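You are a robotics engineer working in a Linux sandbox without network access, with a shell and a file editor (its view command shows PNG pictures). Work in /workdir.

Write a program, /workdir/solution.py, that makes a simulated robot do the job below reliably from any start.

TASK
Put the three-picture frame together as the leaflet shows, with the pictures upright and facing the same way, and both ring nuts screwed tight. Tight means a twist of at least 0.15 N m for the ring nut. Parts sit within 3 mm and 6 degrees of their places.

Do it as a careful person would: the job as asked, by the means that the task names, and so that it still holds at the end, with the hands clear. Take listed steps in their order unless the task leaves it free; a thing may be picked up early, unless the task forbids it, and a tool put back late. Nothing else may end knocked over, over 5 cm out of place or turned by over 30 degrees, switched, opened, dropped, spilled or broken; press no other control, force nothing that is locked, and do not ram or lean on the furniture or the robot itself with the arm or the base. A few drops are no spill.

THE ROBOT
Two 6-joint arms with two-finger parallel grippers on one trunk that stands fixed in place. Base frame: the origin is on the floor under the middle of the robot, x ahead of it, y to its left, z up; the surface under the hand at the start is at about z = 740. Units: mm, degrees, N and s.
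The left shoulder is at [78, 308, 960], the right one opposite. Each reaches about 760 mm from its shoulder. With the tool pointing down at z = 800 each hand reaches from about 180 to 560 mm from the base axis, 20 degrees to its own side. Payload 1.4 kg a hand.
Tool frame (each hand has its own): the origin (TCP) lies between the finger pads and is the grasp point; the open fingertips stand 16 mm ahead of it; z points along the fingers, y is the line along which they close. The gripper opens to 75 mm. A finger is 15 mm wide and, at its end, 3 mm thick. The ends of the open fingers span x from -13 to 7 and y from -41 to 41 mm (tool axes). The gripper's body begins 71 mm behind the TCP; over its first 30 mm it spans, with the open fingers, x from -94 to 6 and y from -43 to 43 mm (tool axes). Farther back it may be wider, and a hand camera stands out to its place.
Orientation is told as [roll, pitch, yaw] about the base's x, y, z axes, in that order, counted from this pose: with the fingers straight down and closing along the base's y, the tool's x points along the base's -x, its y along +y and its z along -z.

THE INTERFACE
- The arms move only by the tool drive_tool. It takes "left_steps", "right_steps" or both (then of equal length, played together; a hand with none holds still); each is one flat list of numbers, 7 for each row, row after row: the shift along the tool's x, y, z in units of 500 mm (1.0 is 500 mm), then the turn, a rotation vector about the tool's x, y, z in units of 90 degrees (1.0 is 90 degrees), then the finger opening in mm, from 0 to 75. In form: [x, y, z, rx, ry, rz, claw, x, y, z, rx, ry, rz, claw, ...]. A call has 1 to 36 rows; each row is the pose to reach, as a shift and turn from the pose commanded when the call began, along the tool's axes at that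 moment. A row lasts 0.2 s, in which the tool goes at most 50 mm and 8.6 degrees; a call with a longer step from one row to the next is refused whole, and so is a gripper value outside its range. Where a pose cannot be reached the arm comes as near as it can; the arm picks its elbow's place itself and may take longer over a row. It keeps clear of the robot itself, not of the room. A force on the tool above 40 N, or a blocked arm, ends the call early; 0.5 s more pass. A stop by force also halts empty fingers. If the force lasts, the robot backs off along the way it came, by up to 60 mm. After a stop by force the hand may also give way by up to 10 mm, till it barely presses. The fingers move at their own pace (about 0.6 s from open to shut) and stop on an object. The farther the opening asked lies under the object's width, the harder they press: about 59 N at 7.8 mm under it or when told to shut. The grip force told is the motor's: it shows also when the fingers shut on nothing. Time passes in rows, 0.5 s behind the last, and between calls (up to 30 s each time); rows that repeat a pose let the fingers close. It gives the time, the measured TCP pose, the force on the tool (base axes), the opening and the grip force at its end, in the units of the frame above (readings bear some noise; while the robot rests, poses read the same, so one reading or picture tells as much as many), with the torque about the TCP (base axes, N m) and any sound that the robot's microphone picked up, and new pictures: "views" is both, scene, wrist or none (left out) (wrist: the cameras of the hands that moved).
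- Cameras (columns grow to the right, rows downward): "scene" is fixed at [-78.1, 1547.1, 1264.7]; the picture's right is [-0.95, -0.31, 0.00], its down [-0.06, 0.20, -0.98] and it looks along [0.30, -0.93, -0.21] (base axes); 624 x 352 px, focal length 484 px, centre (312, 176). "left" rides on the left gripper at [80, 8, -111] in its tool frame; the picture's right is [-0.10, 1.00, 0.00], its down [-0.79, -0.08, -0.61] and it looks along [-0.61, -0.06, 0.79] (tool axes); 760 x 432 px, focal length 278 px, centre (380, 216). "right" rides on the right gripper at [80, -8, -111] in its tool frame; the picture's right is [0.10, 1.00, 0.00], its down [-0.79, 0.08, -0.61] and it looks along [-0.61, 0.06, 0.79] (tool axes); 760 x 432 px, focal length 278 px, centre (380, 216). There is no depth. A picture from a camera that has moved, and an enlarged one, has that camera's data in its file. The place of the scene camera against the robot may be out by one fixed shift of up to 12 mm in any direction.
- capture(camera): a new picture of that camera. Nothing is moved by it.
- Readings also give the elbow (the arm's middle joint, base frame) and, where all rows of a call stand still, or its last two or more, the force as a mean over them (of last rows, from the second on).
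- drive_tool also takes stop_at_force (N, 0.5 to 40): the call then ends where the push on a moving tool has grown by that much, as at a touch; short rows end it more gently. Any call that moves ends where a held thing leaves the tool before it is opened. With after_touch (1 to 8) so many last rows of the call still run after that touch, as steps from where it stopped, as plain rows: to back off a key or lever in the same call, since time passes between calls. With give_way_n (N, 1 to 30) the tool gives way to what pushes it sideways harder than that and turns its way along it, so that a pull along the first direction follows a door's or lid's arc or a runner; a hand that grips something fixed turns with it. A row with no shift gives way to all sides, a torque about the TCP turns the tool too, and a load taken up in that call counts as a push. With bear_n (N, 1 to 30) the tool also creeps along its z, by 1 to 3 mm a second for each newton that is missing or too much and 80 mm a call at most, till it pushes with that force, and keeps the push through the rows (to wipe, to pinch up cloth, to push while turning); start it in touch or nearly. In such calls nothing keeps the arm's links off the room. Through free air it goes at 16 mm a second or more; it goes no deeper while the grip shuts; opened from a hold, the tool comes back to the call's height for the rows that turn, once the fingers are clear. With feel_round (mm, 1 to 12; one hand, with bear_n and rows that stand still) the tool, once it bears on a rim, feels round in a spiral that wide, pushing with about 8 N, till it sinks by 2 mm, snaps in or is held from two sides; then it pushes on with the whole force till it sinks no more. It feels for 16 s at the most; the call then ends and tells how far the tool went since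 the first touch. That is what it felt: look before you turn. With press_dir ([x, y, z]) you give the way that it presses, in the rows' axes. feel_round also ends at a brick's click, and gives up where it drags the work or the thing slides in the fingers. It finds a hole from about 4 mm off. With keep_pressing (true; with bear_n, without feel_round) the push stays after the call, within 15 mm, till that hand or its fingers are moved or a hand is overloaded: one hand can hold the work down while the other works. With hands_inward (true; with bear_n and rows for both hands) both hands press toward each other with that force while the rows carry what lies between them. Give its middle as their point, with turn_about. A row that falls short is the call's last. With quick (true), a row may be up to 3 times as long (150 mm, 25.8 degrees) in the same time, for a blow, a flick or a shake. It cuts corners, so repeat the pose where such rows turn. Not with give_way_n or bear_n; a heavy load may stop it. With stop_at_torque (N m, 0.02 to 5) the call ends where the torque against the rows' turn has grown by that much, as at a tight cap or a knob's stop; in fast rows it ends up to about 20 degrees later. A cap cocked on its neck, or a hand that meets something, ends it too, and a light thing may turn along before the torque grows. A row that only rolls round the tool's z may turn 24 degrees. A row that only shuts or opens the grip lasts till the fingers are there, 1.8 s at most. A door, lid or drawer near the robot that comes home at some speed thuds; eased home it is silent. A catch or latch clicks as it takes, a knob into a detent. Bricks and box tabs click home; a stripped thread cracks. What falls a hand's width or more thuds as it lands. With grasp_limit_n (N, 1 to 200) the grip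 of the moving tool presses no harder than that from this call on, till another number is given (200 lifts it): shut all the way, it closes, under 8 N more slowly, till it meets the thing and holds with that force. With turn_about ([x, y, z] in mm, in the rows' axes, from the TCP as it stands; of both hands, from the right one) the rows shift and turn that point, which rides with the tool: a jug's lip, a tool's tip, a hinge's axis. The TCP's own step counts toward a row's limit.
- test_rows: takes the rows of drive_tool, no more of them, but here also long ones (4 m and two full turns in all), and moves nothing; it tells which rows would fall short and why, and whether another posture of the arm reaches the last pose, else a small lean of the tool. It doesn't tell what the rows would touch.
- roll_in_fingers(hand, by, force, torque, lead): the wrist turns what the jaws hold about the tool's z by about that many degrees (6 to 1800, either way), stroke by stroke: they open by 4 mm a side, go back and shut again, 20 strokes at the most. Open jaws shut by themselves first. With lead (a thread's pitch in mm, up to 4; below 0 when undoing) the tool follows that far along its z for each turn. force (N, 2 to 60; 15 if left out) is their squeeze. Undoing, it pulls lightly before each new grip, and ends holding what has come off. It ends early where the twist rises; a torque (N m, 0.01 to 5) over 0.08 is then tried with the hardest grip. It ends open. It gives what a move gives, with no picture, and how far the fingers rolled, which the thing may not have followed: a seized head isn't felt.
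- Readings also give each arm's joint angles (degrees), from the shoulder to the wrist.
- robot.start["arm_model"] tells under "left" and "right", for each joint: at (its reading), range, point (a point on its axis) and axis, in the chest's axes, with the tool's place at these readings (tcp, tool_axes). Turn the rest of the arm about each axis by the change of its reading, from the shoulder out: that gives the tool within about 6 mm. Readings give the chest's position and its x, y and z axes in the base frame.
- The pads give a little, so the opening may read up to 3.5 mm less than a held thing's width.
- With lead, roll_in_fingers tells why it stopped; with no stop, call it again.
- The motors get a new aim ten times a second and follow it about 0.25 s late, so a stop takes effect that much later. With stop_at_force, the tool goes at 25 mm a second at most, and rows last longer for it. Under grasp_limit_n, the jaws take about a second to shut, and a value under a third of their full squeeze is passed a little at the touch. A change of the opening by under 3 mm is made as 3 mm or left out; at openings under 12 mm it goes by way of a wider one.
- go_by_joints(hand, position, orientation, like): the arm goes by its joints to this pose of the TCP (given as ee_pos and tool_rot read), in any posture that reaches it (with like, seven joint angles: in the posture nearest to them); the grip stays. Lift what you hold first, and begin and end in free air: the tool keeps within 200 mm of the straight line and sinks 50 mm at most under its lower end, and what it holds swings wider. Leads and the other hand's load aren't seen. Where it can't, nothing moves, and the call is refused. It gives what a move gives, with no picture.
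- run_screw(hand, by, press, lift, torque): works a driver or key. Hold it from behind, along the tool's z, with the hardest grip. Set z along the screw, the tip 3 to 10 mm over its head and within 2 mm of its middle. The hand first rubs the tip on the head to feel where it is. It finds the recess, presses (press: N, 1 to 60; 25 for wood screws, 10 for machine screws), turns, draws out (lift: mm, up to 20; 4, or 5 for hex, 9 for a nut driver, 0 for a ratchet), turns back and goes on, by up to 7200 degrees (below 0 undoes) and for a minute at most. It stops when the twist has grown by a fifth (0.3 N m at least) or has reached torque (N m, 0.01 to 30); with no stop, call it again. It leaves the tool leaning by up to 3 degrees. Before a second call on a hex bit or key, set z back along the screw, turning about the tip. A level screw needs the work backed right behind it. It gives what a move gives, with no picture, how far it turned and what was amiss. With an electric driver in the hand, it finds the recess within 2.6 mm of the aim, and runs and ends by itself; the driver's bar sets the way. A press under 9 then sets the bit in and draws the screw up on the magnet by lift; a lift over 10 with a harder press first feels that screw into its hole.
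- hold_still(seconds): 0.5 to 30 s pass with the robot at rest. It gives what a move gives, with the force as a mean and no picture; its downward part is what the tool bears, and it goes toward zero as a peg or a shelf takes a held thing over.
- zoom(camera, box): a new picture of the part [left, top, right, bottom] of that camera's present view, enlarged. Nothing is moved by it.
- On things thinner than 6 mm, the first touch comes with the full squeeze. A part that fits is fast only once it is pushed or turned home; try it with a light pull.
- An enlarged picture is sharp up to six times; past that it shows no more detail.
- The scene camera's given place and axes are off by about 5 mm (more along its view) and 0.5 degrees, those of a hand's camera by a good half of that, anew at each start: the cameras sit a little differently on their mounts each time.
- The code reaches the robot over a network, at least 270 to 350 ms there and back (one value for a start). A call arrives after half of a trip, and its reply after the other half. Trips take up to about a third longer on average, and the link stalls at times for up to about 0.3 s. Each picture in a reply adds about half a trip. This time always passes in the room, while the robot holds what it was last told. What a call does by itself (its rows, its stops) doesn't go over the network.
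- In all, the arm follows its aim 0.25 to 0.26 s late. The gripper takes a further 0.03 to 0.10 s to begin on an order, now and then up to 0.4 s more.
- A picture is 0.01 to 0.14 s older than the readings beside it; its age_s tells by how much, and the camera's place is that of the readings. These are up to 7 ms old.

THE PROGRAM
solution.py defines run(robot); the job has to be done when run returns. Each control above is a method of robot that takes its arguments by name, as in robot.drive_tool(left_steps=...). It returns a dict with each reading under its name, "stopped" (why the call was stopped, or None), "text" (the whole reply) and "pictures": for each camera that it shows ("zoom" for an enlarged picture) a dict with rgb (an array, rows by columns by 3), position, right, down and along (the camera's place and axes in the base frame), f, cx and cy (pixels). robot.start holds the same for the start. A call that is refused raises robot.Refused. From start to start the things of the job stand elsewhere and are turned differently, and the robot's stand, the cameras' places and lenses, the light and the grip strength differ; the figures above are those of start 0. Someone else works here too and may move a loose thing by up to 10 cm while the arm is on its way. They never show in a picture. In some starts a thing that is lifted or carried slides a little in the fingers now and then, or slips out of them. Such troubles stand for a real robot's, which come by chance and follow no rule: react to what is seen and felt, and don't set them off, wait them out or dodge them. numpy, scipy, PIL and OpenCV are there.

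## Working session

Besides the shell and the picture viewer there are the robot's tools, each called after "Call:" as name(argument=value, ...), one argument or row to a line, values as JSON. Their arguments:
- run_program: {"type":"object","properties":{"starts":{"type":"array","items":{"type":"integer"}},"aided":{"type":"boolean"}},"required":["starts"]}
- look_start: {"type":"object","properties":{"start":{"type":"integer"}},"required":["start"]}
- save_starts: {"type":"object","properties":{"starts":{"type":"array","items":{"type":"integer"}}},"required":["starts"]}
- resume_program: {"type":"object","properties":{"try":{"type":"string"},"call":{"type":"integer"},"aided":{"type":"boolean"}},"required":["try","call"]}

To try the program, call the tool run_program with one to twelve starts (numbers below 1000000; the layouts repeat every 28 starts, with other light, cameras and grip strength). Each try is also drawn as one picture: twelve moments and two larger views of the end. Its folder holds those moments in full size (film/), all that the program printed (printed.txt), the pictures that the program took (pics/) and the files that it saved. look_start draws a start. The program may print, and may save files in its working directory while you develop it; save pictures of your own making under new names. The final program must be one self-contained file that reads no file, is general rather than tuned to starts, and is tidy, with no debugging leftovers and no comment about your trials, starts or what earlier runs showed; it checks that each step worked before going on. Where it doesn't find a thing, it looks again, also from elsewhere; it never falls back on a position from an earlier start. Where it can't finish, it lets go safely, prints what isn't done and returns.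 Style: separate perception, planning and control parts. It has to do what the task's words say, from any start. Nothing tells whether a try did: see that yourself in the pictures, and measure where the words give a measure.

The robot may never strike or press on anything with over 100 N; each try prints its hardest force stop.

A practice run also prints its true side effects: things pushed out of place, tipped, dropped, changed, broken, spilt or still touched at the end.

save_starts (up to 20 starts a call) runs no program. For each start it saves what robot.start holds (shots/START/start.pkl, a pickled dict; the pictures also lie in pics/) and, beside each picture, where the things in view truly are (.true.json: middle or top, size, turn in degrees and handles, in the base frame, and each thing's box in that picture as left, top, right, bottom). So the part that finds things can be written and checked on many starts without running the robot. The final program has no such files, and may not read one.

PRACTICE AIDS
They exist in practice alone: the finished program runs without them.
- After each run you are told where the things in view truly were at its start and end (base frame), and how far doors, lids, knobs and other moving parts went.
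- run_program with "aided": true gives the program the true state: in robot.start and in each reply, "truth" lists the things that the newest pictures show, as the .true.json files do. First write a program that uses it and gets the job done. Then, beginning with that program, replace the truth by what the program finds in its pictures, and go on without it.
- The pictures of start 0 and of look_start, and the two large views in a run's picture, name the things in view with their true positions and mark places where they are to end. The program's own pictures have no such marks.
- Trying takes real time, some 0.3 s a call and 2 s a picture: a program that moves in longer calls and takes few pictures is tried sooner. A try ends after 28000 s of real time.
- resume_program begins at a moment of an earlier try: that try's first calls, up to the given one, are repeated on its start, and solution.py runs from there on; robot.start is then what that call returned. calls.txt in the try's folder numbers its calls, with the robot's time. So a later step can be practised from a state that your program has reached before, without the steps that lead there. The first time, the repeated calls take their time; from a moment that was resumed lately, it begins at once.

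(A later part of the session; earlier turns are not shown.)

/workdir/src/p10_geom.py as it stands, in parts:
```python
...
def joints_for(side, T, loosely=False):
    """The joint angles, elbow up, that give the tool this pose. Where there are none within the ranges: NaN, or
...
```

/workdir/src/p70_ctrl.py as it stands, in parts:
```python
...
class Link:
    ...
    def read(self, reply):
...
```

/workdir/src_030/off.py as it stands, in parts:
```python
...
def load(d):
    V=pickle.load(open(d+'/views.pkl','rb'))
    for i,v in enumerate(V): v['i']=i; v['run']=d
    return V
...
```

```bash
cd /workdir; head -30 /tmp/top.log | cut -c1-100; for s in 0 2 4 6 7 11 13 17; do echo "== $s"; W=140 ./nt 033_start$s | awk '/PECK/{n++} /^move/{m=m" |"$(NF-10)" "$(NF-9)" "$(NF-8)" "$(NF-7)" "$(NF-6)" "$(NF-5)" "$(NF-4)} /DONE/{print $0, "pecks", n, m; n=0; m=""}' | sed 's/lean //g; s/ post / /g; s/picture 0/0/; s/DONE //' | cut -c1-150; done
```

```text
    1 root      10 -10   66924  14712   9960 S   0.0   0.4   1:14.14 process_a+
    2 root      20   0       0      0      0 S   0.0   0.0   0:00.00 kthreadd
    3 root      20   0       0      0      0 S   0.0   0.0   0:00.00 pool_work+
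    4 root       0 -20       0      0      0 I   0.0   0.0   0:00.00 kworker/R+
    5 root       0 -20       0      0      0 I   0.0   0.0   0:00.00 kworker/R+
    6 root       0 -20       0      0      0 I   0.0   0.0   0:00.00 kworker/R+
--
 7206 agent     20   0  574720 196208  53224 S  20.3   4.8   0:12.20 python3.13
 7184 agent     20   0  575936 197108  52896 S  20.0   4.8   0:12.03 python3.13
 7196 agent     20   0  579808 201208  53136 S  18.4   4.9   0:11.03 python3.13
 7202 agent     20   0  585364 206764  53156 R  18.2   5.1   0:10.92 python3.13
 7219 agent     20   0  579192 200448  53036 R   7.9   4.9   0:04.77 python3.13
 7229 agent     20   0  574012 195240  53028 R   7.8   4.8   0:04.71 python3.13
--
 7239 agent     20   0  566404 187920  53120 R  26.8   4.6   0:19.27 python3.13
 7202 agent     20   0  659352 281304  53156 R  25.6   6.9   0:26.30 python3.13
 7229 agent     20   0  590112 211608  53092 R  24.8   5.2   0:19.61 python3.13
 7219 agent     20   0  588452 210260  53100 R  24.7   5.2   0:19.62 python3.13
 7243 agent     20   0  589488 211024  53184 R  24.5   5.2   0:18.54 python3.13
 7196 agent     20   0  585224 207112  53136 R  23.9   5.1   0:25.41 python3.13
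--
 7243 agent     20   0  681456 303432  53184 R  28.4   7.4   0:35.61 python3.13
 7184 agent     20   0  638816 260620  52896 R  26.3   6.4   0:41.73 python3.13
 7229 agent     20   0  607748 229900  53092 R  24.2   5.6   0:34.14 python3.13
 7196 agent     20   0  608432 230548  53136 R  24.2   5.7   0:39.93 python3.13
 7219 agent     20   0  682292 304556  53100 S  22.8   7.5   0:33.30 python3.13
 7202 agent     20   0  605000 226396  53228 R  22.2   5.5   0:39.66 python3.13
--
 7243 agent     20   0  682480 303936  53184 S  37.1   7.4   0:57.88 python3.13
 7219 agent     20   0  683316 304720  53164 R  30.0   7.5   0:51.34 python3.13
== 0
c52 t118 finding the parts pecks  
c81 t172 1 pecks 1  |move 0.36 right 30 20.00
c158 t301 2 pecks 4  |move 0.59 left 20 17.90 |move 0.13 right 0 20.00
c202 t387 3 pecks 1  |move 0.46 left 20 17.90 |move 0.01 right 20 17.90
c229 t438 4 pecks 1  |move 0.79 left 30 20.00
c287 t540 picture 1 pecks 2  |move 0.12 right 15 70.00
c329 t618 picture 2 pecks 1  |move 0.12 right 25 70.00
c369 t695 picture 3 pecks 1  |move 0.11 right 20 70.00
c424 t784 the head rail pecks 1  |head rail 0.17 right 20 34.00
c558 t1056 putting on the right ring nut pecks 1  |ring nut 1.25 left 72 17.88 |ring nut 0.98 left 105 16.00 |ring nut 0.28 left 73 24.00 |ring nut 0.
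c638 t1318 running down the right ring nut pecks 0 
c687 t1419 putting on the left ring nut pecks 1  |ring nut 1.14 left 90 16.00 |ring nut 0.32 right 73 24.00
c845 t1858 tightening the left ring nut pecks 0 
c931 t2017 tightening the right ring nut pecks 0 
c1118 t2381 checking the left ring nut pecks 0 
== 2
c70 t164 finding the parts pecks  
c107 t222 1 pecks 2  |move 0.25 right 20 20.00
c278 t466 2 pecks 12  |move 0.50 right 30 20.00
c334 t571 3 pecks 2  |move 0.46 left 10 17.90 |move 0.01 right 20 17.90
c357 t617 4 pecks 1  |move 0.78 left 20 20.00
c397 t690 picture 1 pecks 1  |move 0.12 right 20 70.00
c471 t805 picture 2 pecks 3  |move 0.11 right 20 70.00
c508 t864 picture 3 pecks 1  |move 0.11 right 20 70.00
c562 t948 the head rail pecks 1  |head rail 0.17 right 10 34.00
c680 t1170 putting on the right ring nut pecks 2  |ring nut 0.99 left 105 16.00 |ring nut 0.29 left 73 24.00 |ring nut 1.07 left 104 16.00 |ring nut 0
c760 t1432 running down the right ring nut pecks 0 
c809 t1515 putting on the left ring nut pecks 1  |ring nut 1.15 left 120 16.00 |ring nut 0.40 left 73 24.00
c966 t1899 tightening the left ring nut pecks 0 
c1051 t2054 tightening the right ring nut pecks 0 
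c1232 t2422 checking the left ring nut pecks 0 
== 4
c51 t108 finding the parts pecks  
c93 t184 1 pecks 1  |move 0.48 left 20 17.90 |move 0.02 right 20 17.90
c125 t248 2 pecks 2  |move 1.36 right 30 20.00
c168 t329 3 pecks 1  |move 0.51 left 20 17.90 |move 0.06 right 30 17.90
c210 t409 4 pecks 1  |move 2.06 left 10 17.90 |move 1.61 left 50 20.00
c312 t573 picture 1 pecks 4  |move 0.12 right 25 70.00
c374 t679 picture 2 pecks 2  |move 0.15 right 35 70.00
c420 t758 picture 3 pecks 1  |move 0.13 right 30 70.00
c480 t853 the head rail pecks 1  |head rail 0.76 right 20 34.00
c527 t952 putting on the right ring nut pecks 1  |ring nut 1.18 left 76 17.88 |ring nut 0.36 right 73 24.00
c607 t1211 running down the right ring nut pecks 0 
c661 t1323 putting on the left ring nut pecks 1  |ring nut 1.10 left 63 16.00 |ring nut 0.27 right 73 24.00
c858 t1831 tightening the left ring nut pecks 0 
c967 t2032 tightening the right ring nut pecks 0 
c987 t2069 checking the left ring nut pecks 0 
== 6
c50 t101 finding the parts pecks  
c191 t351 1 pecks 4  |move 0.51 left 10 17.90 |move 0.06 right 30 17.90 |move 0.50 left 50 17.90
== 7
c54 t114 finding the parts pecks  
c92 t177 1 pecks 2  |move 0.32 right 50 17.90
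== 11
c50 t98 finding the parts pecks  
c92 t174 1 pecks 1  |move 0.60 left 20 17.90 |move 0.15 right 30 17.90
c135 t258 2 pecks 1  |move 1.60 left 10 17.90 |move 1.13 right 40 20.00
c162 t306 3 pecks 1  |move 0.31 left 40 17.90
c190 t363 4 pecks 1  |move 0.83 left 30 20.00
c274 t518 picture 1 pecks 3  |move 0.82 right 35 70.00
c348 t658 picture 2 pecks 2  |move 0.50 right 50 70.00
c390 t721 picture 3 pecks 1  |move 0.13 right 30 70.00
== 13
c50 t104 finding the parts pecks  
c92 t184 1 pecks 1  |move 0.47 left 10 17.90 |move 0.01 right 20 17.90
c135 t268 2 pecks 1  |move 0.78 left 10 17.90 |move 0.32 right 20 20.00
c179 t353 3 pecks 1  |move 0.51 left 10 17.90 |move 0.06 right 30 17.90
c210 t407 4 pecks 1  |move 0.49 left 30 20.00
c307 t592 picture 1 pecks 3  |move 0.41 right 20 70.00
c344 t655 picture 2 pecks 1  |move 0.19 right 35 70.00
c379 t716 picture 3 pecks 1  |move 0.11 right 20 70.00
c462 t856 the head rail pecks 2  |head rail 0.44 right 20 34.00
c512 t959 putting on the right ring nut pecks 1  |ring nut 1.07 left 119 17.88 |ring nut 0.26 left 73 24.00
c592 t1219 running down the right ring nut pecks 0 
c705 t1461 putting on the left ring nut pecks 1  |ring nut 1.15 left 104 16.00 |ring nut 1.32 left 118 19.75 |ring nut 1.23 left 90 16.00 |ring nut 0.
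c857 t1844 tightening the left ring nut pecks 0 
c1043 t2195 tightening the right ring nut pecks 0 
c1065 t2236 checking the left ring nut pecks 0 
== 17
c56 t113 finding the parts pecks  
c82 t157 1 pecks 1  |move 0.48 left 40 17.90
c139 t262 2 pecks 2  |move 0.89 left 10 17.90 |move 0.43 right 30 20.00
c166 t314 3 pecks 1  |move 0.47 left 30 20.00
c195 t372 4 pecks 1  |move 0.25 left 20 20.00
c230 t432 picture 1 pecks 1  |move 0.61 right 30 70.00
c313 t568 picture 2 pecks 3  |move 0.37 right 45 70.00
c364 t655 picture 3 pecks 1  |move 0.12 right 25 70.00
c785 t1446 the head rail pecks 12  |head rail 0.95 right 20 34.00
c832 t1535 putting on the right ring nut pecks 1  |ring nut 1.01 left 120 16.00 |ring nut 0.27 left 73 24.00
c912 t1795 running down the right ring nut pecks 0 
c961 t1885 putting on the left ring nut pecks 1  |ring nut 1.13 left 93 16.00 |ring nut 0.32 left 73 24.00
c1114 t2270 tightening the left ring nut pecks 0 
c1191 t2406 tightening the right ring nut pecks 0 
c1207 t2439 checking the left ring nut pecks 0 
```

```bash
cd /workdir; W=150 ./nt 033_start11 | awk '/picture 3/{f=1} f' | grep -v 'trim\|^D \|^R \|aim [0-9]*  ' | head -70
```

```text
DONE c390 t721 picture 3
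move head rail 1.91 right lean 30 34.00 [507.22 -28.91 846.99] True
  near [1.18 -2.15 0.30 -0.02 0.35 -0.08]
take head rail right miss [0.03 -0.25 -1.85 -0.05 -0.14 0.34] width 33.60
  view [-0.02 0.84 -0.54] [152.63 -149.15 -165.08] q [17.88 47.79 52.91 69.60 61.78 -65.07]
  view [-0.02 0.85 -0.53] [70.40 -224.51 -132.45] q [17.92 48.46 52.91 69.32 61.90 -65.02]
  aim 0 seen [-1.21 -0.09 -3.72 -0.44] h -2.9 [1.46 -0.67 -0.27]
  PECK c433 [1.31 8.42 22.29] [4.05 9.48 -2.02]
  ends [1.35 7.57 105.49] [5.61 7.39 96.18]
  aim 0 seen [1.28 1.18 3.96 1.03] h -0.6 [0.75 0.49 0.68]
  aim 2 seen [-3.66 -6.65 -3.40 -6.97] h 6.1 [2.43 0.78 0.44]
  aim 3 seen [0.33 0.55 -0.36 0.23] h 8.8 [1.91 0.72 0.17]
  PECK c469 [0.08 5.67 7.33] [2.82 5.70 10.23]
  ends [1.41 9.99 100.23] [1.42 9.97 96.92]
  aim 0 seen [0.92 -1.16 1.29 -1.35] h 1.7 [0.82 0.32 0.22]
  PECK c496 [2.81 5.07 18.50] [2.42 5.96 -3.81]
  ends [3.13 5.49 96.34] [5.45 5.48 97.64]
  aim 0 seen [-2.64 1.66 -2.42 1.40] h 9.8 [1.79 0.17 0.32]
  aim 6 seen [-0.53 1.27 0.39 1.14] h 6.9 [0.45 2.07 0.30]
  aim 9 seen [0.13 -0.72 1.41 -0.97] h -7.1 [1.39 6.29 0.58]
  aim 12 seen [6.13 -3.92 0.11 -4.07] h 2.1 [3.88 11.69 -0.29]
  PECK c558 [-2.24 3.23 -0.09] [2.61 3.70 15.53]
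  ends [3.08 3.43 108.74] [-0.54 3.19 97.90]
  aim 0 seen [-4.64 -0.86 -2.44 -0.87] h 5.6 [-0.07 1.20 0.46]
  aim 11 seen [-0.11 -0.43 0.58 -0.39] h 4.5 [-0.32 4.12 0.11]
  PECK c587 [1.31 -0.06 5.67] [1.71 -0.06 4.05]
  ends [3.23 -3.97 97.19] [6.26 -4.01 93.75]
  aim 0 seen [0.77 -2.11 0.37 -2.36] h 3.5 [1.77 0.68 0.22]
  aim 1 seen [4.65 1.66 1.84 1.44] h -1.4 [3.51 4.55 0.09]
  aim 2 seen [2.07 1.24 2.61 1.00] h 1.2 [2.91 5.63 0.68]
  PECK c634 [1.87 1.63 -3.47] [3.25 2.01 11.07]
  ends [4.42 1.87 110.43] [0.25 0.62 84.19]
TROUBLE c640 the head rail does not go onto the rods
TROUBLE c644 the head rail is not seen in the fingers
STOP 647 stopped in row 18 (right hand): the held thing left the tool; the commanded pose is now the measured one
TROUBLE c648 the right arm was stopped: stopped in row 18 (right hand): the held thing left the tool; the commanded pose is now the measured one
TROUBLE c704 no head rail is to be seen
TROUBLE c759 no head rail is to be seen
```

View /workdir/runs/033_start11/film.png

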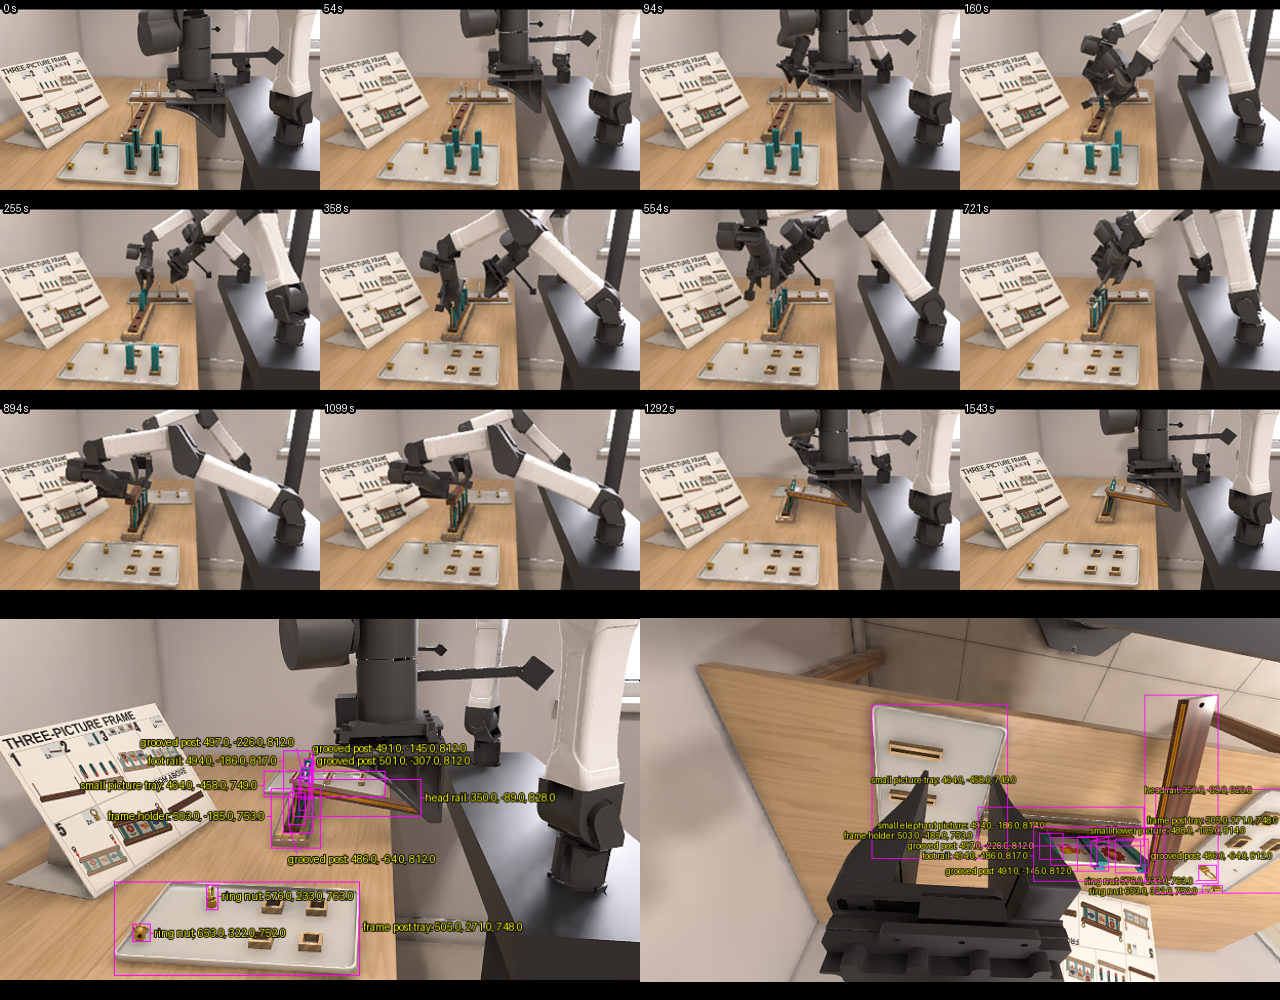

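```bash
cd /workdir; W=130 ./nt 033_start11 | awk '/picture 3/{f=1} f' | grep  'trim\|aim\|PECK' | head -34; python3 - <<'E'
import pickle,numpy as np
np.set_printoptions(precision=1,suppress=True,linewidth=200)
L=pickle.load(open('runs/033_start11/log.pkl','rb'))
for l in L:
    if 415<l['call']<436 and l['side']=='right': print(l['call'],l['q'],np.array(l['F']),np.array(l['M'])*10)
E
```

```text
  aim 0 seen [-1.21 -0.09 -3.72 -0.44] h -2.9 [1.46 -0.67 -0.27]
      trim [-0.06 -0.73 -0.67 0.00 0.00 -0.62] [-0.23 -0.12 0.46 -0.45 0.06 0.19]
  aim 1      [2.52 -1.80 0.53 -2.08] h 6.9 [1.06 1.02 -0.20]
      trim [0.26 0.00 0.00 0.00 0.00 0.00] [-0.02 -0.05 0.01 -0.28 -0.07 0.03]
  aim 2      [1.77 0.72 1.05 0.46] h 8.1 [0.90 1.30 0.04]
      trim [0.00 -0.25 0.41 0.00 0.00 -0.18] [0.00 0.16 -0.62 -0.04 0.17 -0.10]
  aim 3      [2.46 0.54 2.67 0.27] h 9.6 [0.96 1.82 0.24]
      trim [0.04 -0.26 0.67 0.00 0.00 0.00] [-0.02 -0.14 -0.18 -0.20 -0.06 0.13]
  aim 4      [1.57 0.58 1.49 0.31] h 11.0 [0.86 1.85 0.17]
      trim [0.00 0.00 0.43 0.00 0.00 0.00] [0.00 0.09 -0.02 -0.81 -0.45 0.08]
  aim 5      [2.36 2.44 2.83 2.27] h 11.0 [0.34 1.96 0.21]
      trim [-0.16 -0.29 0.94 0.00 0.00 0.00] [-0.09 -0.09 -0.12 -0.20 -0.45 0.09]
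  aim 6      [1.11 1.05 0.75 0.95] h 11.9 [-0.02 1.56 -0.01]
      trim [-0.08 0.24 0.34 0.00 0.00 -0.19] [-0.12 -0.08 0.75 -1.39 -1.33 0.40]
  aim 7      [1.26 3.54 1.53 3.85] h 5.6 [-1.31 1.20 -0.09]
      trim [-0.35 -0.78 0.84 0.00 0.00 -0.38] [0.24 -0.04 -0.04 -0.52 -0.32 0.13]
  aim 8      [-0.02 3.26 1.29 3.67] h 8.6 [-1.76 1.76 0.09]
      trim [-0.34 -0.30 0.63 0.00 0.00 0.00] [0.00 -0.16 0.05 -0.70 -0.20 -0.04]
  aim 9      [2.16 1.13 2.42 1.64] h 9.2 [-2.08 2.19 -0.16]
      trim [-0.07 -0.28 0.72 0.00 0.00 0.00] [-0.07 -0.06 -0.22 -0.40 0.00 -0.03]
  aim 10      [2.88 -0.08 2.62 0.44] h 9.7 [-2.15 2.43 -0.27]
      trim [0.07 0.00 0.63 0.00 0.00 0.00] [-0.12 0.17 -0.00 -1.02 -0.71 0.04]
  aim 11      [3.17 1.81 3.99 2.67] h 5.6 [-2.87 2.43 -0.18]
      trim [-0.13 -0.99 1.16 0.00 0.00 0.00] [0.17 0.16 -0.14 -0.52 0.04 0.07]
  aim 12      [1.45 1.60 2.17 2.46] h 7.6 [-2.94 2.71 -0.19]
      trim [-0.16 -0.47 0.70 0.00 0.00 0.00] [-0.31 -0.10 -0.21 -0.30 0.06 -0.14]
  aim 13      [4.12 -2.49 2.98 -1.67] h 10.0 [-2.99 3.19 -0.55]
      trim [0.33 0.00 0.52 0.00 0.00 0.00] [0.15 -0.04 0.71 -1.47 -0.81 0.01]
  PECK c433 [1.31 8.42 22.29] [4.05 9.48 -2.02]
  aim 0 seen [1.28 1.18 3.96 1.03] h -0.6 [0.75 0.49 0.68]
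      trim [-0.04 -1.40 0.75 0.00 0.00 0.66] [0.18 0.53 0.28 0.01 -0.03 -0.21]
  aim 1      [-2.90 1.38 -1.18 1.20] h 1.4 [0.76 0.04 0.49]
      trim [-0.20 -0.51 -0.30 0.00 0.00 0.21] [0.05 0.30 -0.12 0.27 0.08 -0.07]
  aim 2      [-0.89 0.11 -0.56 -0.08] h 5.1 [0.73 0.31 0.21]
419 [ 17.1  46.4  58.5  63.6  59.1 -66.6] [-9.7 -2.  -1.8] [ 0.7 -0.3 -0.6]
420 [ 17.3  46.3  58.5  63.3  58.9 -66.5] [ 1.4 -0.4 -1.4] [-0.2  0.1  0. ]
421 [ 17.3  46.3  58.3  63.2  59.2 -66.8] [-0.1 -0.1  2.4] [ 0.  -0.2 -0.2]
422 [ 17.3  45.9  58.8  63.   59.1 -66.7] [-1.4 -1.   0. ] [ 0.6  0.5 -0.4]
423 [ 17.2  46.   59.2  62.2  58.6 -66.6] [3.5 1.  1.2] [ 1.   0.  -0.7]
424 [ 17.1  45.6  60.   62.   58.2 -66.5] [-1.7 -1.1  0.5] [ 1.2  0.1 -0.3]
425 [ 16.9  45.7  61.1  60.6  56.8 -66.3] [-6.7 -1.9 -0.5] [ 1.9 -0.6 -1. ]
426 [ 16.8  44.9  61.9  60.1  56.5 -66.6] [5.8 0.7 1.8] [ 1.6  0.2 -0.3]
427 [ 16.5  44.5  62.6  59.4  56.3 -66.6] [2.5 0.3 1.9] [ 1.   0.  -0.5]
428 [ 16.3  44.1  63.1  59.   56.3 -66.6] [ 1.8 -0.1  2.1] [ 0.6  0.1 -0.5]
429 [ 16.3  44.3  63.7  58.   55.6 -66.6] [-5.2 -1.7 -2.4] [ 1.3 -0.7 -1. ]
430 [ 16.3  43.5  64.7  57.5  55.7 -66.5] [-4.8 -1.4  0.4] [ 1.3 -0.2 -0.8]
431 [ 15.8  42.9  65.2  57.2  55.7 -66.7] [-0.7 -2.   1.6] [ 1.5  0.7 -1. ]
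432 [ 16.3  42.8  66.4  55.7  54.9 -66.7] [6.  0.4 1.5] [ 1.8 -0.1 -0.8]
433 [ 16.3  43.8  66.3  55.1  53.6 -66.7] [ 1.3 -0.6  1.3] [2.3 0.8 0.2]
```

```bash
cd /workdir; W=140 ./nt 033_start7 | awk '/DONE.*finding/{f=1} f' | grep -v 'trim\|^D \|^R \|aim [0-9]*  ' | head -40; W=140 ./nt 033_start6 | awk '/DONE.*finding/{f=1} f' | grep -v 'trim\|^D \|^R \|aim [0-9]*  ' | head -48
```

```text
DONE c54 t114 finding the parts
move post 0.32 right lean 50 17.90 [518.29 -172.49 767.28] True
  near [-2.94 -1.44 4.70 0.52 0.04 0.01]
take post right miss [1.46 -0.95 -0.59 0.21 0.19 -0.03] width 17.40
  view [0.81 0.03 -0.59] [-18.67 -271.76 -94.64] q [21.15 24.79 105.66 11.03 106.43 13.81]
  aim 0 seen [-4.61 -0.45] h 10.0 [0.02 2.23 0.26]
  aim 2 seen [1.37 -0.56] h 7.4 [-0.00 2.26 0.16]
  PECK c75 [0.68 -0.96 -1.62]
  seen [1.24 -2.06 10.00 -1.25 -0.24 -0.24]
  aim 0 seen [-2.65 -0.95] h 9.2 [0.04 -0.06 0.15]
  aim 1 seen [-0.09 0.21] h 7.4 [-0.01 0.18 0.31]
  PECK c86 [-0.75 -0.15 -1.61]
  seen [0.28 0.03 0.28 -0.45 0.12 0.24]
POST -40.55 [0.29 0.04 -0.17 -0.04 -0.10 0.25] ([516.0, -170.0, 810.0], -90.0, 0)
DONE c92 t177 post 1
move post 2.94 left lean 20 20.00 [415.52 -62.42 740.26] False
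  near [1.04 0.75 -1.04 -0.15 0.02 0.20]
take post left miss [-0.63 0.23 0.42 -0.13 -0.11 0.22] width 18.90
put down 5 [-0.63 -1.29 -0.72]
move post 2.32 right lean 20 20.00 [520.23 -254.18 767.30] True
  near [-1.58 -0.35 -0.33 0.17 0.39 -0.32]
take post right miss [-0.47 0.52 0.56 -0.52 0.40 -0.22] width 19.20
ROUTE short 0.12
ROUTE short 21.14
  aim 0 seen [-4.07 -0.98] h 11.1 [0.16 0.44 0.01]
  PECK c138 [-6.58 0.41 -3.17]
  seen [5.27 0.05 7.89 -0.43 -1.08 -0.47]
  aim 0 seen [-4.83 1.47] h 8.4 [0.16 -0.17 0.06]
  aim 13 seen [3.31 0.31] h 7.2 [-0.01 -2.11 0.11]
  PECK c159 [1.25 0.23 -1.59]
  seen [-9.57 -5.21 14.07 -1.40 1.20 -0.51]
  aim 0 seen [-3.36 1.34] h 8.6 [-0.13 -0.21 0.06]
  aim 1 seen [-0.44 -0.34] h 9.0 [-0.13 -0.15 -0.11]
  PECK c167 [-0.05 -0.37 0.38]
  seen [2.07 -0.64 12.47 -0.47 -0.50 -0.99]
  aim 0 seen [-3.07 1.45] h 8.6 [-0.18 -0.21 0.15]
  aim 2 seen [-0.04 0.04] h 9.5 [-0.17 0.04 -0.03]
  PECK c176 [-1.88 0.34 1.02]
  seen [1.37 -1.37 6.90 -0.68 0.09 -0.25]
  aim 0 seen [-3.04 0.40] h 10.3 [-0.07 0.02 -0.01]
DONE c50 t101 finding the parts
move post 0.51 left lean 10 17.90 [386.71 17.72 740.04] False
  near [2.35 -1.40 -1.02 0.33 0.34 0.26]
take post left miss [0.25 0.23 1.49 0.22 -0.09 0.27] width 17.40
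put down 5 [-0.90 -0.33 -1.90]
move post 0.06 right lean 30 17.90 [491.16 -24.19 767.11] True
TROUBLE c70 the post is not where it was
move post 0.50 left lean 50 17.90 [491.38 -22.71 767.22] True
  near [-1.19 1.67 1.09 -0.43 -0.06 0.15]
take post left miss [-0.08 -0.34 1.44 0.23 0.27 0.02] width 17.40
  view [0.81 -0.05 -0.59] [32.45 279.73 -63.81] q [40.85 49.51 64.10 34.39 118.29 29.93]
  aim 0 seen [-1.10 2.79] h 12.4 [0.10 0.60 -0.01]
  aim 3 seen [-0.73 0.05] h 6.5 [0.33 1.76 -0.27]
  PECK c132 [-0.61 0.09 -2.73]
  seen [10.05 -6.76 10.41 -0.73 -2.95 -0.18]
  aim 0 seen [-1.29 2.51] h 9.5 [0.28 1.41 -0.17]
  aim 1 seen [1.09 0.42] h 8.7 [0.16 1.51 -0.24]
  PECK c149 [0.86 0.76 -2.82]
  seen [9.13 -5.70 10.35 -0.88 -2.86 -0.08]
  aim 0 seen [-3.25 3.50] h 7.2 [0.34 1.85 -0.17]
  aim 1 seen [1.34 0.54] h 9.4 [-0.16 1.10 -0.19]
  PECK c166 [1.44 0.61 -2.35]
  seen [9.74 -7.63 10.48 -1.05 -3.00 0.06]
  aim 0 seen [-1.96 1.32] h 10.0 [-0.10 1.05 -0.02]
  aim 1 seen [-0.69 0.31] h 7.4 [-0.08 1.14 -0.07]
  PECK c183 [-1.10 0.85 -2.84]
  seen [2.26 -0.06 0.22 0.68 -0.98 -0.37]
POST -40.55 [-0.14 0.11 0.57 0.17 3.06 0.73] ([516.0, -21.0, 810.0], -90.0, 0)
DONE c191 t351 post 1
move post 0.79 left lean 10 17.90 [387.66 89.25 739.94] False
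  near [-3.15 0.60 0.45 0.04 -0.19 0.18]
take post left miss [-0.74 0.03 -0.90 0.07 -0.21 0.29] width 17.40
put down 5 [0.19 -2.14 -0.03]
move post 0.33 right lean 20 20.00 [490.48 -103.46 767.40] True
TROUBLE c212 the post is not where it was
move post 0.75 left lean 10 17.90 [386.18 17.46 740.08] False
  near [0.78 0.84 -0.88 -0.04 -0.14 0.01]
take post left miss [0.08 1.35 -0.30 0.01 -0.05 0.09] width 17.40
put down 5 [-0.26 -1.11 -1.38]
move post 0.30 right lean 20 20.00 [488.98 -105.90 767.52] True
TROUBLE c285 the post is not where it was
move post 0.77 right lean 30 20.00 [493.48 -103.87 767.64] True
TROUBLE c353 the post is not where it was
move post 0.82 left lean 10 17.90 [392.13 89.94 739.86] False
  near [-0.34 0.64 -1.48 -0.01 -0.24 0.18]
take post left miss [0.70 -0.87 0.15 0.00 -0.30 -0.16] width 17.40
put down 5 [-0.28 0.69 -1.22]
move post 0.75 right lean 30 20.00 [494.12 -103.17 767.65] True
```

```bash
cd /workdir; for d in 030_start6 033_start6 033_start7 033_start11 033_start4; do echo $d; grep '^R ' runs/$d/notes.txt | head -15 | cut -c3-48 | paste - - - ; done; grep -n -A8 'move post 0.06' runs/033_start6/notes.txt | cut -c1-170 | head -12
```

```text
030_start6
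foot rail [7.96 -0.34 -8.43] yaw -0 tilt 0/0  	leaflet [14.12 -1.74 -1.19] yaw 2 tilt 1/0  	head rail [6.73 -0.53 -0.15] yaw 0 tilt 1/0  
post [9.04 1.57 -0.39] yaw 0 tilt 0/0  	post [8.34 0.95 0.14] yaw -2 tilt 0/0  	tray [4.34 0.29 -5.22] yaw 0 tilt 0/0  
ring nut [8.16 0.90 -0.83] yaw 0 tilt 105/105 	ring nut [7.68 0.70 -0.93] yaw 0 tilt 106/105 	post [8.13 1.39 -0.11] yaw -1 tilt 0/0  
post [8.42 1.83 -0.10] yaw 0 tilt 0/0  	tray [8.97 0.93 -3.95] yaw -0 tilt 0/0  	picture [8.45 -0.30 -0.05] yaw 1 tilt 0/0 smal
picture [8.29 -0.36 -0.06] yaw 1 tilt 0/0 smal	picture [8.17 -0.34 -0.06] yaw 0 tilt 0/0 smal	missing []
033_start6
foot rail [-23.31 -3.57 0.05] yaw -1 tilt 0/0 	leaflet [-15.65 -5.79 -0.99] yaw 1 tilt 0/0  	head rail [-27.12 -3.29 -0.15] yaw -2 tilt 0/0
post [-20.02 -1.30 -0.19] yaw -0 tilt 0/0  	post [-19.51 -2.51 0.24] yaw -3 tilt 0/0  	picture [-29.38 1.60 -0.04] yaw 0 tilt 0/0 sma
tray [-30.71 -3.39 -5.44] yaw -1 tilt 0/0  	ring nut [-20.34 -2.68 -0.61] yaw -1 tilt 105/	ring nut [-20.21 -3.56 -1.07] yaw 0 tilt 106/1
post [-21.00 -0.69 0.00] yaw -1 tilt 0/0  	post [-19.39 -1.19 -0.05] yaw -0 tilt 0/0  	tray [-17.86 -2.49 -4.19] yaw -1 tilt 0/0  
picture [-11.35 0.66 -0.02] yaw -5 tilt 0/0 sm	picture [-28.12 0.47 -0.04] yaw -5 tilt 0/0 sm	missing []
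033_start7
foot rail [3.48 -1.91 0.26] yaw -0 tilt 0/0  	leaflet [8.14 -4.24 -0.70] yaw -1 tilt 0/0  	head rail [2.24 -1.31 -0.38] yaw 0 tilt 0/0  
post [4.73 0.06 0.13] yaw -1 tilt 0/0  	post [4.26 -0.31 -0.31] yaw 0 tilt 0/0  	post [4.88 0.30 -0.01] yaw -2 tilt 0/0  
post [4.15 -0.42 -0.36] yaw -0 tilt 0/0  	tray [4.33 -0.63 -4.23] yaw -0 tilt 0/0  	ring nut [2.60 -0.75 -0.50] yaw -0 tilt 0/0  
ring nut [-3.61 2.46 4.18] yaw -0 tilt 102/102	picture [2.53 -1.88 -0.04] yaw 0 tilt 0/0 smal	picture [2.79 -2.17 -0.04] yaw 0 tilt 0/0 smal
tray [3.84 -1.58 -5.24] yaw 0 tilt 0/0  	picture [3.03 -1.56 -0.04] yaw 1 tilt 0/0 smal	missing []
033_start11
foot rail [-7.82 1.45 0.12] yaw 0 tilt 0/0  	head rail [-6.66 1.01 -0.07] yaw -0 tilt 0/0  	post [-8.53 2.27 -0.06] yaw -1 tilt 0/0  
post [-8.23 1.75 -0.26] yaw 2 tilt 0/0  	post [-8.96 2.45 0.27] yaw -1 tilt 0/0  	post [-8.44 2.17 -0.33] yaw 2 tilt 0/0  
tray [-10.61 0.12 -5.38] yaw -1 tilt 0/0  	tray [-9.55 3.00 -4.15] yaw 1 tilt 0/0  	ring nut [-9.87 3.30 -0.53] yaw 1 tilt 0/0  
ring nut [-9.06 4.11 -0.18] yaw 0 tilt 98/98  	leaflet [-8.06 1.62 -1.21] yaw 2 tilt 1/0  	picture [-5.39 1.29 -0.04] yaw 0 tilt 0/0 smal
picture [-5.17 1.65 -0.04] yaw -0 tilt 0/0 sma	picture [-6.33 0.55 -0.04] yaw -0 tilt 0/0 sma	missing []
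033_start4
foot rail [-5.40 -5.19 0.18] yaw -1 tilt 0/0  	head rail [-8.49 -4.97 -0.26] yaw -0 tilt 0/0 	post [-1.15 -2.61 -0.10] yaw -2 tilt 0/0  
post [-2.85 -3.42 -0.28] yaw -0 tilt 0/0  	post [-1.33 -2.95 -0.02] yaw -2 tilt 0/0  	ring nut [-2.20 -4.40 -0.88] yaw 0 tilt 106/10
ring nut [-3.24 -5.12 -0.90] yaw 0 tilt 106/10	post [-2.73 -2.60 -0.00] yaw 0 tilt 0/0  	tray [-1.98 -3.25 -4.26] yaw -1 tilt 0/0  
leaflet [-1.37 -9.49 -0.95] yaw -1 tilt 2/0  	picture [-10.66 -4.82 -0.03] yaw 1 tilt 0/0 sm	picture [-8.44 -5.09 -0.04] yaw -0 tilt 0/0 sm
picture [-8.07 -4.17 -0.05] yaw -0 tilt 0/0 sm	tray [-8.42 -4.56 -5.23] yaw -0 tilt 0/0  	missing []
68:move post 0.06 right lean 30 17.90 [491.16 -24.19 767.11] True
69-  v47 r post z2.4 sup 0.12 43 LOST [4.66 -2.71 7.89 0.02 -1.41 1.08] sd [3.70 3.20 2.50 0.50 0.60 0.70] 0.4s
70-  v48 r post z2.0 sup 0.17 39 LOST [12.03 5.01 8.74 4.89 1.62 4.20] sd [4.80 4.40 3.90 3.00 3.10 3.10] 0.4s
71-TROUBLE c70 the post is not where it was
72-  v49 l foot rail z1.0 sup 0.88 72  [0.04 -0.12 -0.42 -0.02 -0.00 -0.04] sd [1.60 1.70 1.50 0.30 0.40 0.30] 0.3s
73-D v50 l leaflet score 0.87  sup [1.00] 22 at 770,70 tilt 2 dz -1 
74-D v51 l head rail score 0.89  sup [0.87 0.87 0.87] 58 at 507,-258 tilt 1 dz -1 true 20
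75-D v52 l post score 1.00  sup [0.85 0.84 0.61] 36 at 412,292 tilt 0 dz -10 true 29
76-D v53 l picture score 0.20  sup [0.75 0.73 0.73] 24 at 394,-332 tilt 1 dz -4 true 36
```

```bash
cd /workdir; head -44 runs/033_start6/notes.txt | cut -c1-150; echo; head -12 runs/030_start6/notes.txt | cut -c1-150
```

```text
  v0 l fingers z6.0 sup 0.94 38  [2.21 -0.80 -4.08 0.02 -0.28 0.39] sd [2.60 2.70 2.60 0.30 0.30 0.30] 0.5s
  v1 l fingers z5.2 sup 0.99 35  [0.04 0.04 -0.15 -0.02 -0.06 0.29] sd [0.30 0.10 0.50 0.20 0.20 0.20] 0.0s
  v2 r fingers z6.0 sup 0.99 37  [-0.57 -0.28 1.31 -0.10 -0.16 0.10] sd [2.60 2.70 2.60 0.30 0.30 0.30] 0.5s
  v3 r fingers z5.4 sup 0.99 35  [-0.19 0.04 0.36 -0.05 -0.10 0.15] sd [0.30 0.10 0.50 0.20 0.20 0.20] 0.0s
D v4 l foot rail score 0.97  sup [0.98] 111 at 507,15 tilt 2 dz -3 true 9
D v5 l leaflet score 0.88  sup [1.00] 21 at 790,80 tilt 3 dz -1 
D v6 l head rail score 0.88  sup [0.83 0.83 0.83] 57 at 542,-244 tilt 1 dz -3 true 17
D v7 l post score 1.00  sup [0.81 0.81 0.63] 39 at 436,301 tilt 0 dz -8 true 4
D v8 l post score 1.00  sup [0.91 0.62 0.62] 36 at 436,391 tilt 0 dz -6 true 4
D v9 l picture score 0.22  sup [0.72 0.72 0.72] 26 at 427,-329 tilt 1 dz 2 true 20
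D v10 l tray score 0.83  sup [0.88] 42 at 530,-310 tilt 2 dz 1 true 5
D v11 l ring nut score 0.88  sup [0.91 0.91 0.91] 45 at 565,298 tilt 0 dz -1 true 4
D v12 l ring nut score 0.72  sup [0.84 0.84 0.82] 44 at 595,361 tilt 1 dz -2 true 14
  v13 l foot rail z1.0 sup 0.78 52  [-0.29 0.95 -3.26 0.36 0.26 -0.18] sd [7.00 5.40 5.10 0.60 0.60 0.30] 0.4s
  v14 l post z1.0 sup 0.82 21  [-0.32 -2.92 -0.40 -0.05 0.08 -1.38] sd [2.70 2.20 3.20 0.40 0.50 0.70] 0.1s
  v15 l post z1.0 sup 0.75 21  [0.94 -2.80 -1.39 -0.23 0.32 0.63] sd [2.60 2.60 3.40 0.40 0.50 0.60] 0.1s
D v16 l post score 0.98  sup [0.85 0.59 0.59] 37 at 370,304 tilt 0 dz -2 true 4
D v17 l post score 0.86  sup [0.86 0.86 0.86] 37 at 376,397 tilt 0 dz -3 true 9
D v18 l tray score 0.89  sup [0.97] 46 at 490,350 tilt 1 dz 2 true 22
  v19 l foot rail z1.0 sup 0.95 62  [0.52 3.28 -0.64 0.31 -0.09 -0.07] sd [2.80 2.10 2.60 0.30 0.40 0.30] 0.4s
  v20 l post z1.0 sup 0.88 23  [3.46 -0.99 -5.00 -0.06 0.13 0.23] sd [1.80 0.90 2.00 0.30 0.40 0.70] 0.1s
  v21 l post z1.0 sup 0.72 29  [0.61 -0.67 -1.20 -0.46 0.18 -0.25] sd [1.90 1.00 2.20 0.40 0.40 0.60] 0.1s
  v22 l post z1.0 sup 0.84 15  [0.19 0.92 -1.94 -0.03 0.29 0.05] sd [1.80 0.70 2.70 0.30 0.50 0.60] 0.1s
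  v23 l post z1.0 sup 0.91 9  [1.59 0.02 1.33 0.06 -0.18 -0.07] sd [1.90 0.70 2.70 0.30 0.50 0.60] 0.1s
  v24 l tray z1.0 sup 0.98 25  [-0.51 0.15 2.06 0.06 -0.61 -0.07] sd [1.80 1.60 1.30 0.30 0.30 0.50] 0.2s
  v25 r foot rail z1.0 sup 0.37 66 LOST [-4.44 -1.45 1.88 -0.36 -0.57 -0.47] sd [21.70 18.50 17.00 2.00 2.20 2.10] 0.4s
  v26 r head rail z1.0 sup 0.75 41  [8.04 63.52 29.78 1.79 1.59 0.72] sd [19.80 23.40 13.70 2.20 2.10 2.20] 0.4s
  v27 r post z1.0 sup 0.64 18  [-29.91 -4.83 -18.11 -2.03 -1.58 1.32] sd [9.70 3.10 13.00 1.10 0.90 0.80] 0.2s
  v28 r post z1.0 sup 0.30 13 LOST [-7.24 2.12 11.60 -0.29 1.98 -0.39] sd [1.90 2.70 3.00 0.50 0.70 0.70] 0.1s
  v29 r tray z1.0 sup 0.59 22  [-6.80 -1.14 0.02 -0.06 0.61 -1.61] sd [3.50 2.90 3.10 0.50 0.60 0.60] 0.1s
D v30 r picture score 0.65  sup [0.67 0.63 0.59] 25 at 517,-341 tilt 1 dz -4 true 12
D v31 r picture score 0.56  sup [0.70 0.45 0.42] 34 at 604,-338 tilt 1 dz 1 true 25
  v32 r foot rail z1.0 sup 0.42 56 LOST [4.20 20.87 11.00 2.68 2.00 -1.30] sd [4.70 5.50 5.40 0.60 0.70 0.40] 0.4s
  v33 r head rail z1.0 sup 0.60 47  [-12.70 -0.92 5.05 1.24 -0.65 -1.54] sd [6.10 4.80 4.40 0.80 0.80 0.40] 0.1s
  v34 r tray z1.0 sup 0.63 27  [6.80 13.59 -12.95 -0.03 1.32 -1.16] sd [2.20 2.20 2.90 0.50 0.50 0.50] 0.2s
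  v35 r foot rail z1.0 sup 0.32 60 LOST [-1.84 1.31 1.71 -0.06 0.06 0.74] sd [3.00 2.60 3.00 0.40 0.50 0.40] 0.4s
  v36 r head rail z1.0 sup 0.89 29  [-0.90 -3.71 -4.13 -0.06 -1.37 -0.09] sd [2.10 2.90 2.90 0.60 0.60 0.30] 0.1s
  v37 r tray z1.0 sup 0.99 16  [-1.12 3.49 -13.84 0.81 1.23 -0.58] sd [2.70 1.30 2.20 0.40 0.50 0.50] 0.1s
  v38 l foot rail z1.0 sup 0.95 69  [-0.65 0.89 0.67 -0.27 0.20 0.04] sd [2.20 2.20 2.30 0.40 0.40 0.30] 0.5s
  v39 l foot rail z1.0 sup 0.96 61  [-0.49 0.70 -0.28 -0.29 0.04 -0.18] sd [1.20 1.40 1.40 0.30 0.30 0.30] 0.3s
  v40 r foot rail z1.0 sup 0.22 100 LOST [1.78 -1.06 0.48 -0.09 0.03 -0.26] sd [2.40 2.50 2.30 0.40 0.50 0.40] 0.4s
  v41 r foot rail z1.0 sup 0.22 95 LOST [0.83 1.89 0.16 -0.36 -0.04 0.01] sd [2.30 2.40 2.30 0.40 0.50 0.40] 0.4s
R foot rail [-23.31 -3.57 0.05] yaw -1 tilt 0/0  
R leaflet [-15.65 -5.79 -0.99] yaw 1 tilt 0/0  

  v0 l fingers z6.0 sup 0.94 38  [2.21 -0.80 -4.07 0.01 -0.27 0.39] sd [2.60 2.70 2.60 0.30 0.30 0.30] 0.5s
  v1 l fingers z5.2 sup 0.99 35  [0.03 0.02 -0.13 -0.01 -0.02 0.15] sd [0.20 0.10 0.40 0.20 0.20 0.20] 0.0s
  v2 r fingers z6.0 sup 0.98 37  [-0.57 -0.27 1.33 -0.09 -0.17 0.11] sd [2.60 2.70 2.60 0.30 0.30 0.30] 0.4s
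  v3 r fingers z5.4 sup 0.99 35  [-0.16 0.03 0.28 -0.01 -0.08 0.10] sd [0.20 0.10 0.40 0.20 0.20 0.20] 0.0s
D v4 l foot rail score 0.94  sup [0.98] 119 at 500,15 tilt 2 dz -4 true 16
D v5 l leaflet score 0.88  sup [1.00] 21 at 790,80 tilt 2 dz -1 
D v6 l head rail score 0.95  sup [0.88] 78 at 542,-244 tilt 1 dz -2 true 17
D v7 l post score 1.00  sup [0.82 0.81 0.63] 40 at 436,298 tilt 0 dz -9 true 4
D v8 l post score 1.00  sup [0.92 0.91 0.59] 35 at 436,391 tilt 0 dz -6 true 4
D v9 l tray score 0.79  sup [0.88] 45 at 530,-310 tilt 0 dz 3 true 5
D v10 l ring nut score 0.83  sup [0.91 0.91 0.91] 45 at 568,298 tilt 0 dz -1 true 7
D v11 l ring nut score 0.74  sup [0.82 0.82 0.82] 44 at 595,364 tilt 1 dz -1 true 17
```

```bash
cd /workdir; W=130 ./nt 033_start7 | awk '/post 1/{f=1} f' | grep  'trim\|aim\|PECK' | head -32 | paste - - | cut -c1-190; python3 - <<'E'
import pickle,numpy as np
np.set_printoptions(precision=1,suppress=True,linewidth=200)
exec(open('src/p10_geom.py').read())
L=pickle.load(open('runs/033_start7/log.pkl','rb'))
for l in L:
    if 112<l['call']<142 and l['side']=='right': print(l['call'],l['q'],'cmd-q',joints_for('right',l['cmd'],True)-l['q'],np.array(l['F']))
E
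```

```text
  aim 0 seen [-4.07 -0.98] h 11.1 [0.16 0.44 0.01]	      trim [0.16 0.91 -1.00 0.00 0.00 0.00] [-0.12 0.08 0.08 0.36 -0.10 0.01]
  aim 1      [-2.20 -0.42] h 7.5 [0.03 0.03 0.08]	      trim [0.07 0.20 -0.54 0.00 0.00 0.00] [-0.06 -0.06 -0.03 0.47 -0.20 -0.01]
  aim 2      [-2.37 0.48] h 9.2 [-0.17 0.00 0.10]	      trim [0.00 0.44 -0.57 0.00 0.00 0.00] [0.00 0.01 -0.17 0.54 0.04 -0.03]
  aim 3      [-2.20 0.34] h 8.8 [-0.15 -0.24 0.16]	      trim [0.00 0.37 -0.53 0.00 0.00 0.00] [0.00 0.09 -0.09 0.59 -0.00 0.03]
  aim 4      [-2.78 0.39] h 8.0 [-0.18 -0.67 0.18]	      trim [0.00 0.33 -0.67 0.00 0.00 0.00] [-0.00 -0.05 0.35 0.50 0.01 0.01]
  aim 5      [-4.16 0.42] h 7.3 [-0.19 -1.14 0.23]	      trim [0.00 0.40 -1.00 0.00 0.00 0.00] [0.00 -0.06 -0.03 0.56 0.01 -0.04]
  aim 6      [-2.96 0.32] h 8.9 [-0.18 -1.01 0.26]	      trim [0.00 0.47 -0.72 0.00 0.00 0.00] [0.00 -0.22 0.09 0.50 -0.00 0.03]
  aim 7      [-3.05 0.35] h 9.7 [-0.19 -1.14 0.24]	      trim [0.00 0.59 -0.75 0.00 0.00 0.00] [-0.00 -0.01 0.09 0.57 0.04 0.01]
  aim 8      [-3.44 0.22] h 8.1 [-0.19 -1.63 0.29]	      trim [0.00 0.41 -0.84 0.00 0.00 0.00] [-0.00 0.02 0.11 0.42 0.00 0.00]
  aim 9      [-2.75 0.15] h 7.8 [-0.19 -1.75 0.30]	      trim [0.00 0.29 -0.67 0.00 0.00 0.00] [0.00 0.29 -0.23 0.76 0.00 -0.01]
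  aim 10      [-3.24 0.18] h 7.2 [-0.22 -2.19 0.36]	      trim [0.00 0.27 -0.80 0.00 0.00 0.00] [0.00 -0.07 -0.29 0.65 0.01 0.02]
  aim 11      [-2.36 0.09] h 10.1 [-0.19 -1.98 0.31]	      trim [0.00 0.55 -0.59 0.00 0.00 0.00] [0.00 0.05 -0.02 0.69 -0.01 -0.01]
  aim 12      [-3.66 0.25] h 8.3 [-0.25 -2.64 0.40]	      trim [0.00 0.47 -0.91 0.00 0.00 0.00] [-0.00 -0.17 0.02 0.60 0.01 0.02]
  aim 13      [-3.34 0.16] h 9.7 [-0.24 -2.65 0.38]	      trim [0.00 0.62 -0.84 0.00 0.00 0.00] [-0.00 0.28 -0.47 0.80 0.01 -0.04]
  PECK c138 [-6.58 0.41 -3.17]	  aim 0 seen [-4.83 1.47] h 8.4 [0.16 -0.17 0.06]
      trim [-0.15 0.61 -1.10 0.00 0.00 0.00] [-0.06 -0.09 0.33 0.55 -0.21 -0.04]	  aim 1      [-4.38 0.63] h 8.0 [-0.09 -0.46 -0.09]
113 [ 48.8  40.5  89.9  50.1 108.4 -84.1] cmd-q [-0.3  0.8 -0.   0.   0.1 -0.1] [0.3 0.3 1. ]
115 [ 47.6  43.   90.9  46.9 108.4 -85. ] cmd-q [-0.2  0.4  0.5 -0.7 -0.  -0.3] [-0.2 -0.3  1.2]
116 [ 47.5  43.   91.2  46.1 108.4 -85.1] cmd-q [-0.1  0.4  0.2  0.  -0.  -0.2] [-1.   0.8  0.8]
117 [ 47.5  40.6  89.5  50.7 108.4 -85.2] cmd-q [-0.  -0.8 -0.8  0.4  0.   0.2] [-0.6 -0.5 -2. ]
120 [-4.2 53.8 53.7 78.7 75.5 87.7] cmd-q [-0.3  0.7 -0.5  0.2 -0.7  0.4] [-0.9  0.4 -0.3]
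122 [-3.8 54.  57.2 75.4 75.5 87.8] cmd-q [ 0.1  0.7  0.3 -0.2  0.  -0. ] [-1.2 -0.1  0.7]
124 [-3.8 55.  56.3 75.8 75.4 87.8] cmd-q [ 0.2  0.7  0.1 -0.1  0.2  0. ] [-2.1  0.4  0.9]
125 [-3.8 55.1 55.7 76.2 75.2 87.8] cmd-q [ 0.2  0.7  0.2 -0.2  0.2  0.1] [ 2.1 -0.3  1.1]
126 [-3.9 55.6 55.  76.8 75.2 87.8] cmd-q [-0.   0.7  0.3 -0.2 -0.   0.1] [-0.2 -0.5  0.7]
127 [-3.9 56.  54.4 77.4 75.2 87.8] cmd-q [ 0.   0.6  0.4 -0.3  0.   0. ] [1.4 0.8 1.4]
128 [-3.9 56.3 54.1 77.9 75.3 87.8] cmd-q [-0.   0.7 -0.  -0.2 -0.   0.1] [1.6 0.1 0. ]
129 [-3.9 56.7 53.  78.4 75.3 87.8] cmd-q [ 0.   0.7  0.1 -0.3 -0.   0.1] [ 2.2 -0.7  1.7]
130 [-3.9 56.9 52.4 78.9 75.3 87.8] cmd-q [ 0.   1.   0.  -0.2  0.   0. ] [-0.1 -0.6  0.5]
131 [-3.9 57.5 51.7 79.5 75.3 87.8] cmd-q [-0.   0.9 -0.1 -0.3 -0.1  0.1] [-2.5  0.7  1.5]
132 [-3.8 57.9 51.  79.9 75.3 87.8] cmd-q [-0.   0.9 -0.1 -0.1 -0.   0.1] [-3.1  1.2  0.7]
133 [-3.8 58.5 50.1 80.7 75.4 87.8] cmd-q [-0.   0.6  0.1 -0.5 -0.   0.1] [-4.3  0.4  0.3]
134 [-3.9 58.7 49.  81.3 75.4 87.8] cmd-q [-0.   0.8  0.3 -0.3 -0.   0. ] [-0.4 -0.9  1. ]
135 [-3.9 59.3 48.4 82.  75.3 87.8] cmd-q [ 0.   0.7  0.3 -0.4 -0.   0.1] [-0.1  0.   1.5]
136 [-3.9 59.6 47.5 82.6 75.4 87.8] cmd-q [-0.   0.9  0.3 -0.3 -0.   0. ] [ 1.8 -0.3  0.5]
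137 [-3.8 60.5 46.2 83.4 75.4 87.8] cmd-q [-0.   0.5  0.7 -0.5 -0.   0.1] [0.2 0.2 0.9]
138 [-3.9 62.1 46.1 84.  75.4 87.8] cmd-q [ 0.   0.7  0.2 -0.3 -0.   0.1] [-2.1  0.7 -0.1]
139 [-6.9 49.  72.  62.4 68.5 85.1] cmd-q [ 0.   0.5  0.9 -2.4  0.1 -0.4] [ 6.1 -1.5  3.7]
141 [-6.8 47.8 69.7 66.7 68.4 85.1] cmd-q [ 0.1 -0.8 -0.7  0.3  0.1  0.1] [ 1.1 -0.6 -3.5]
```

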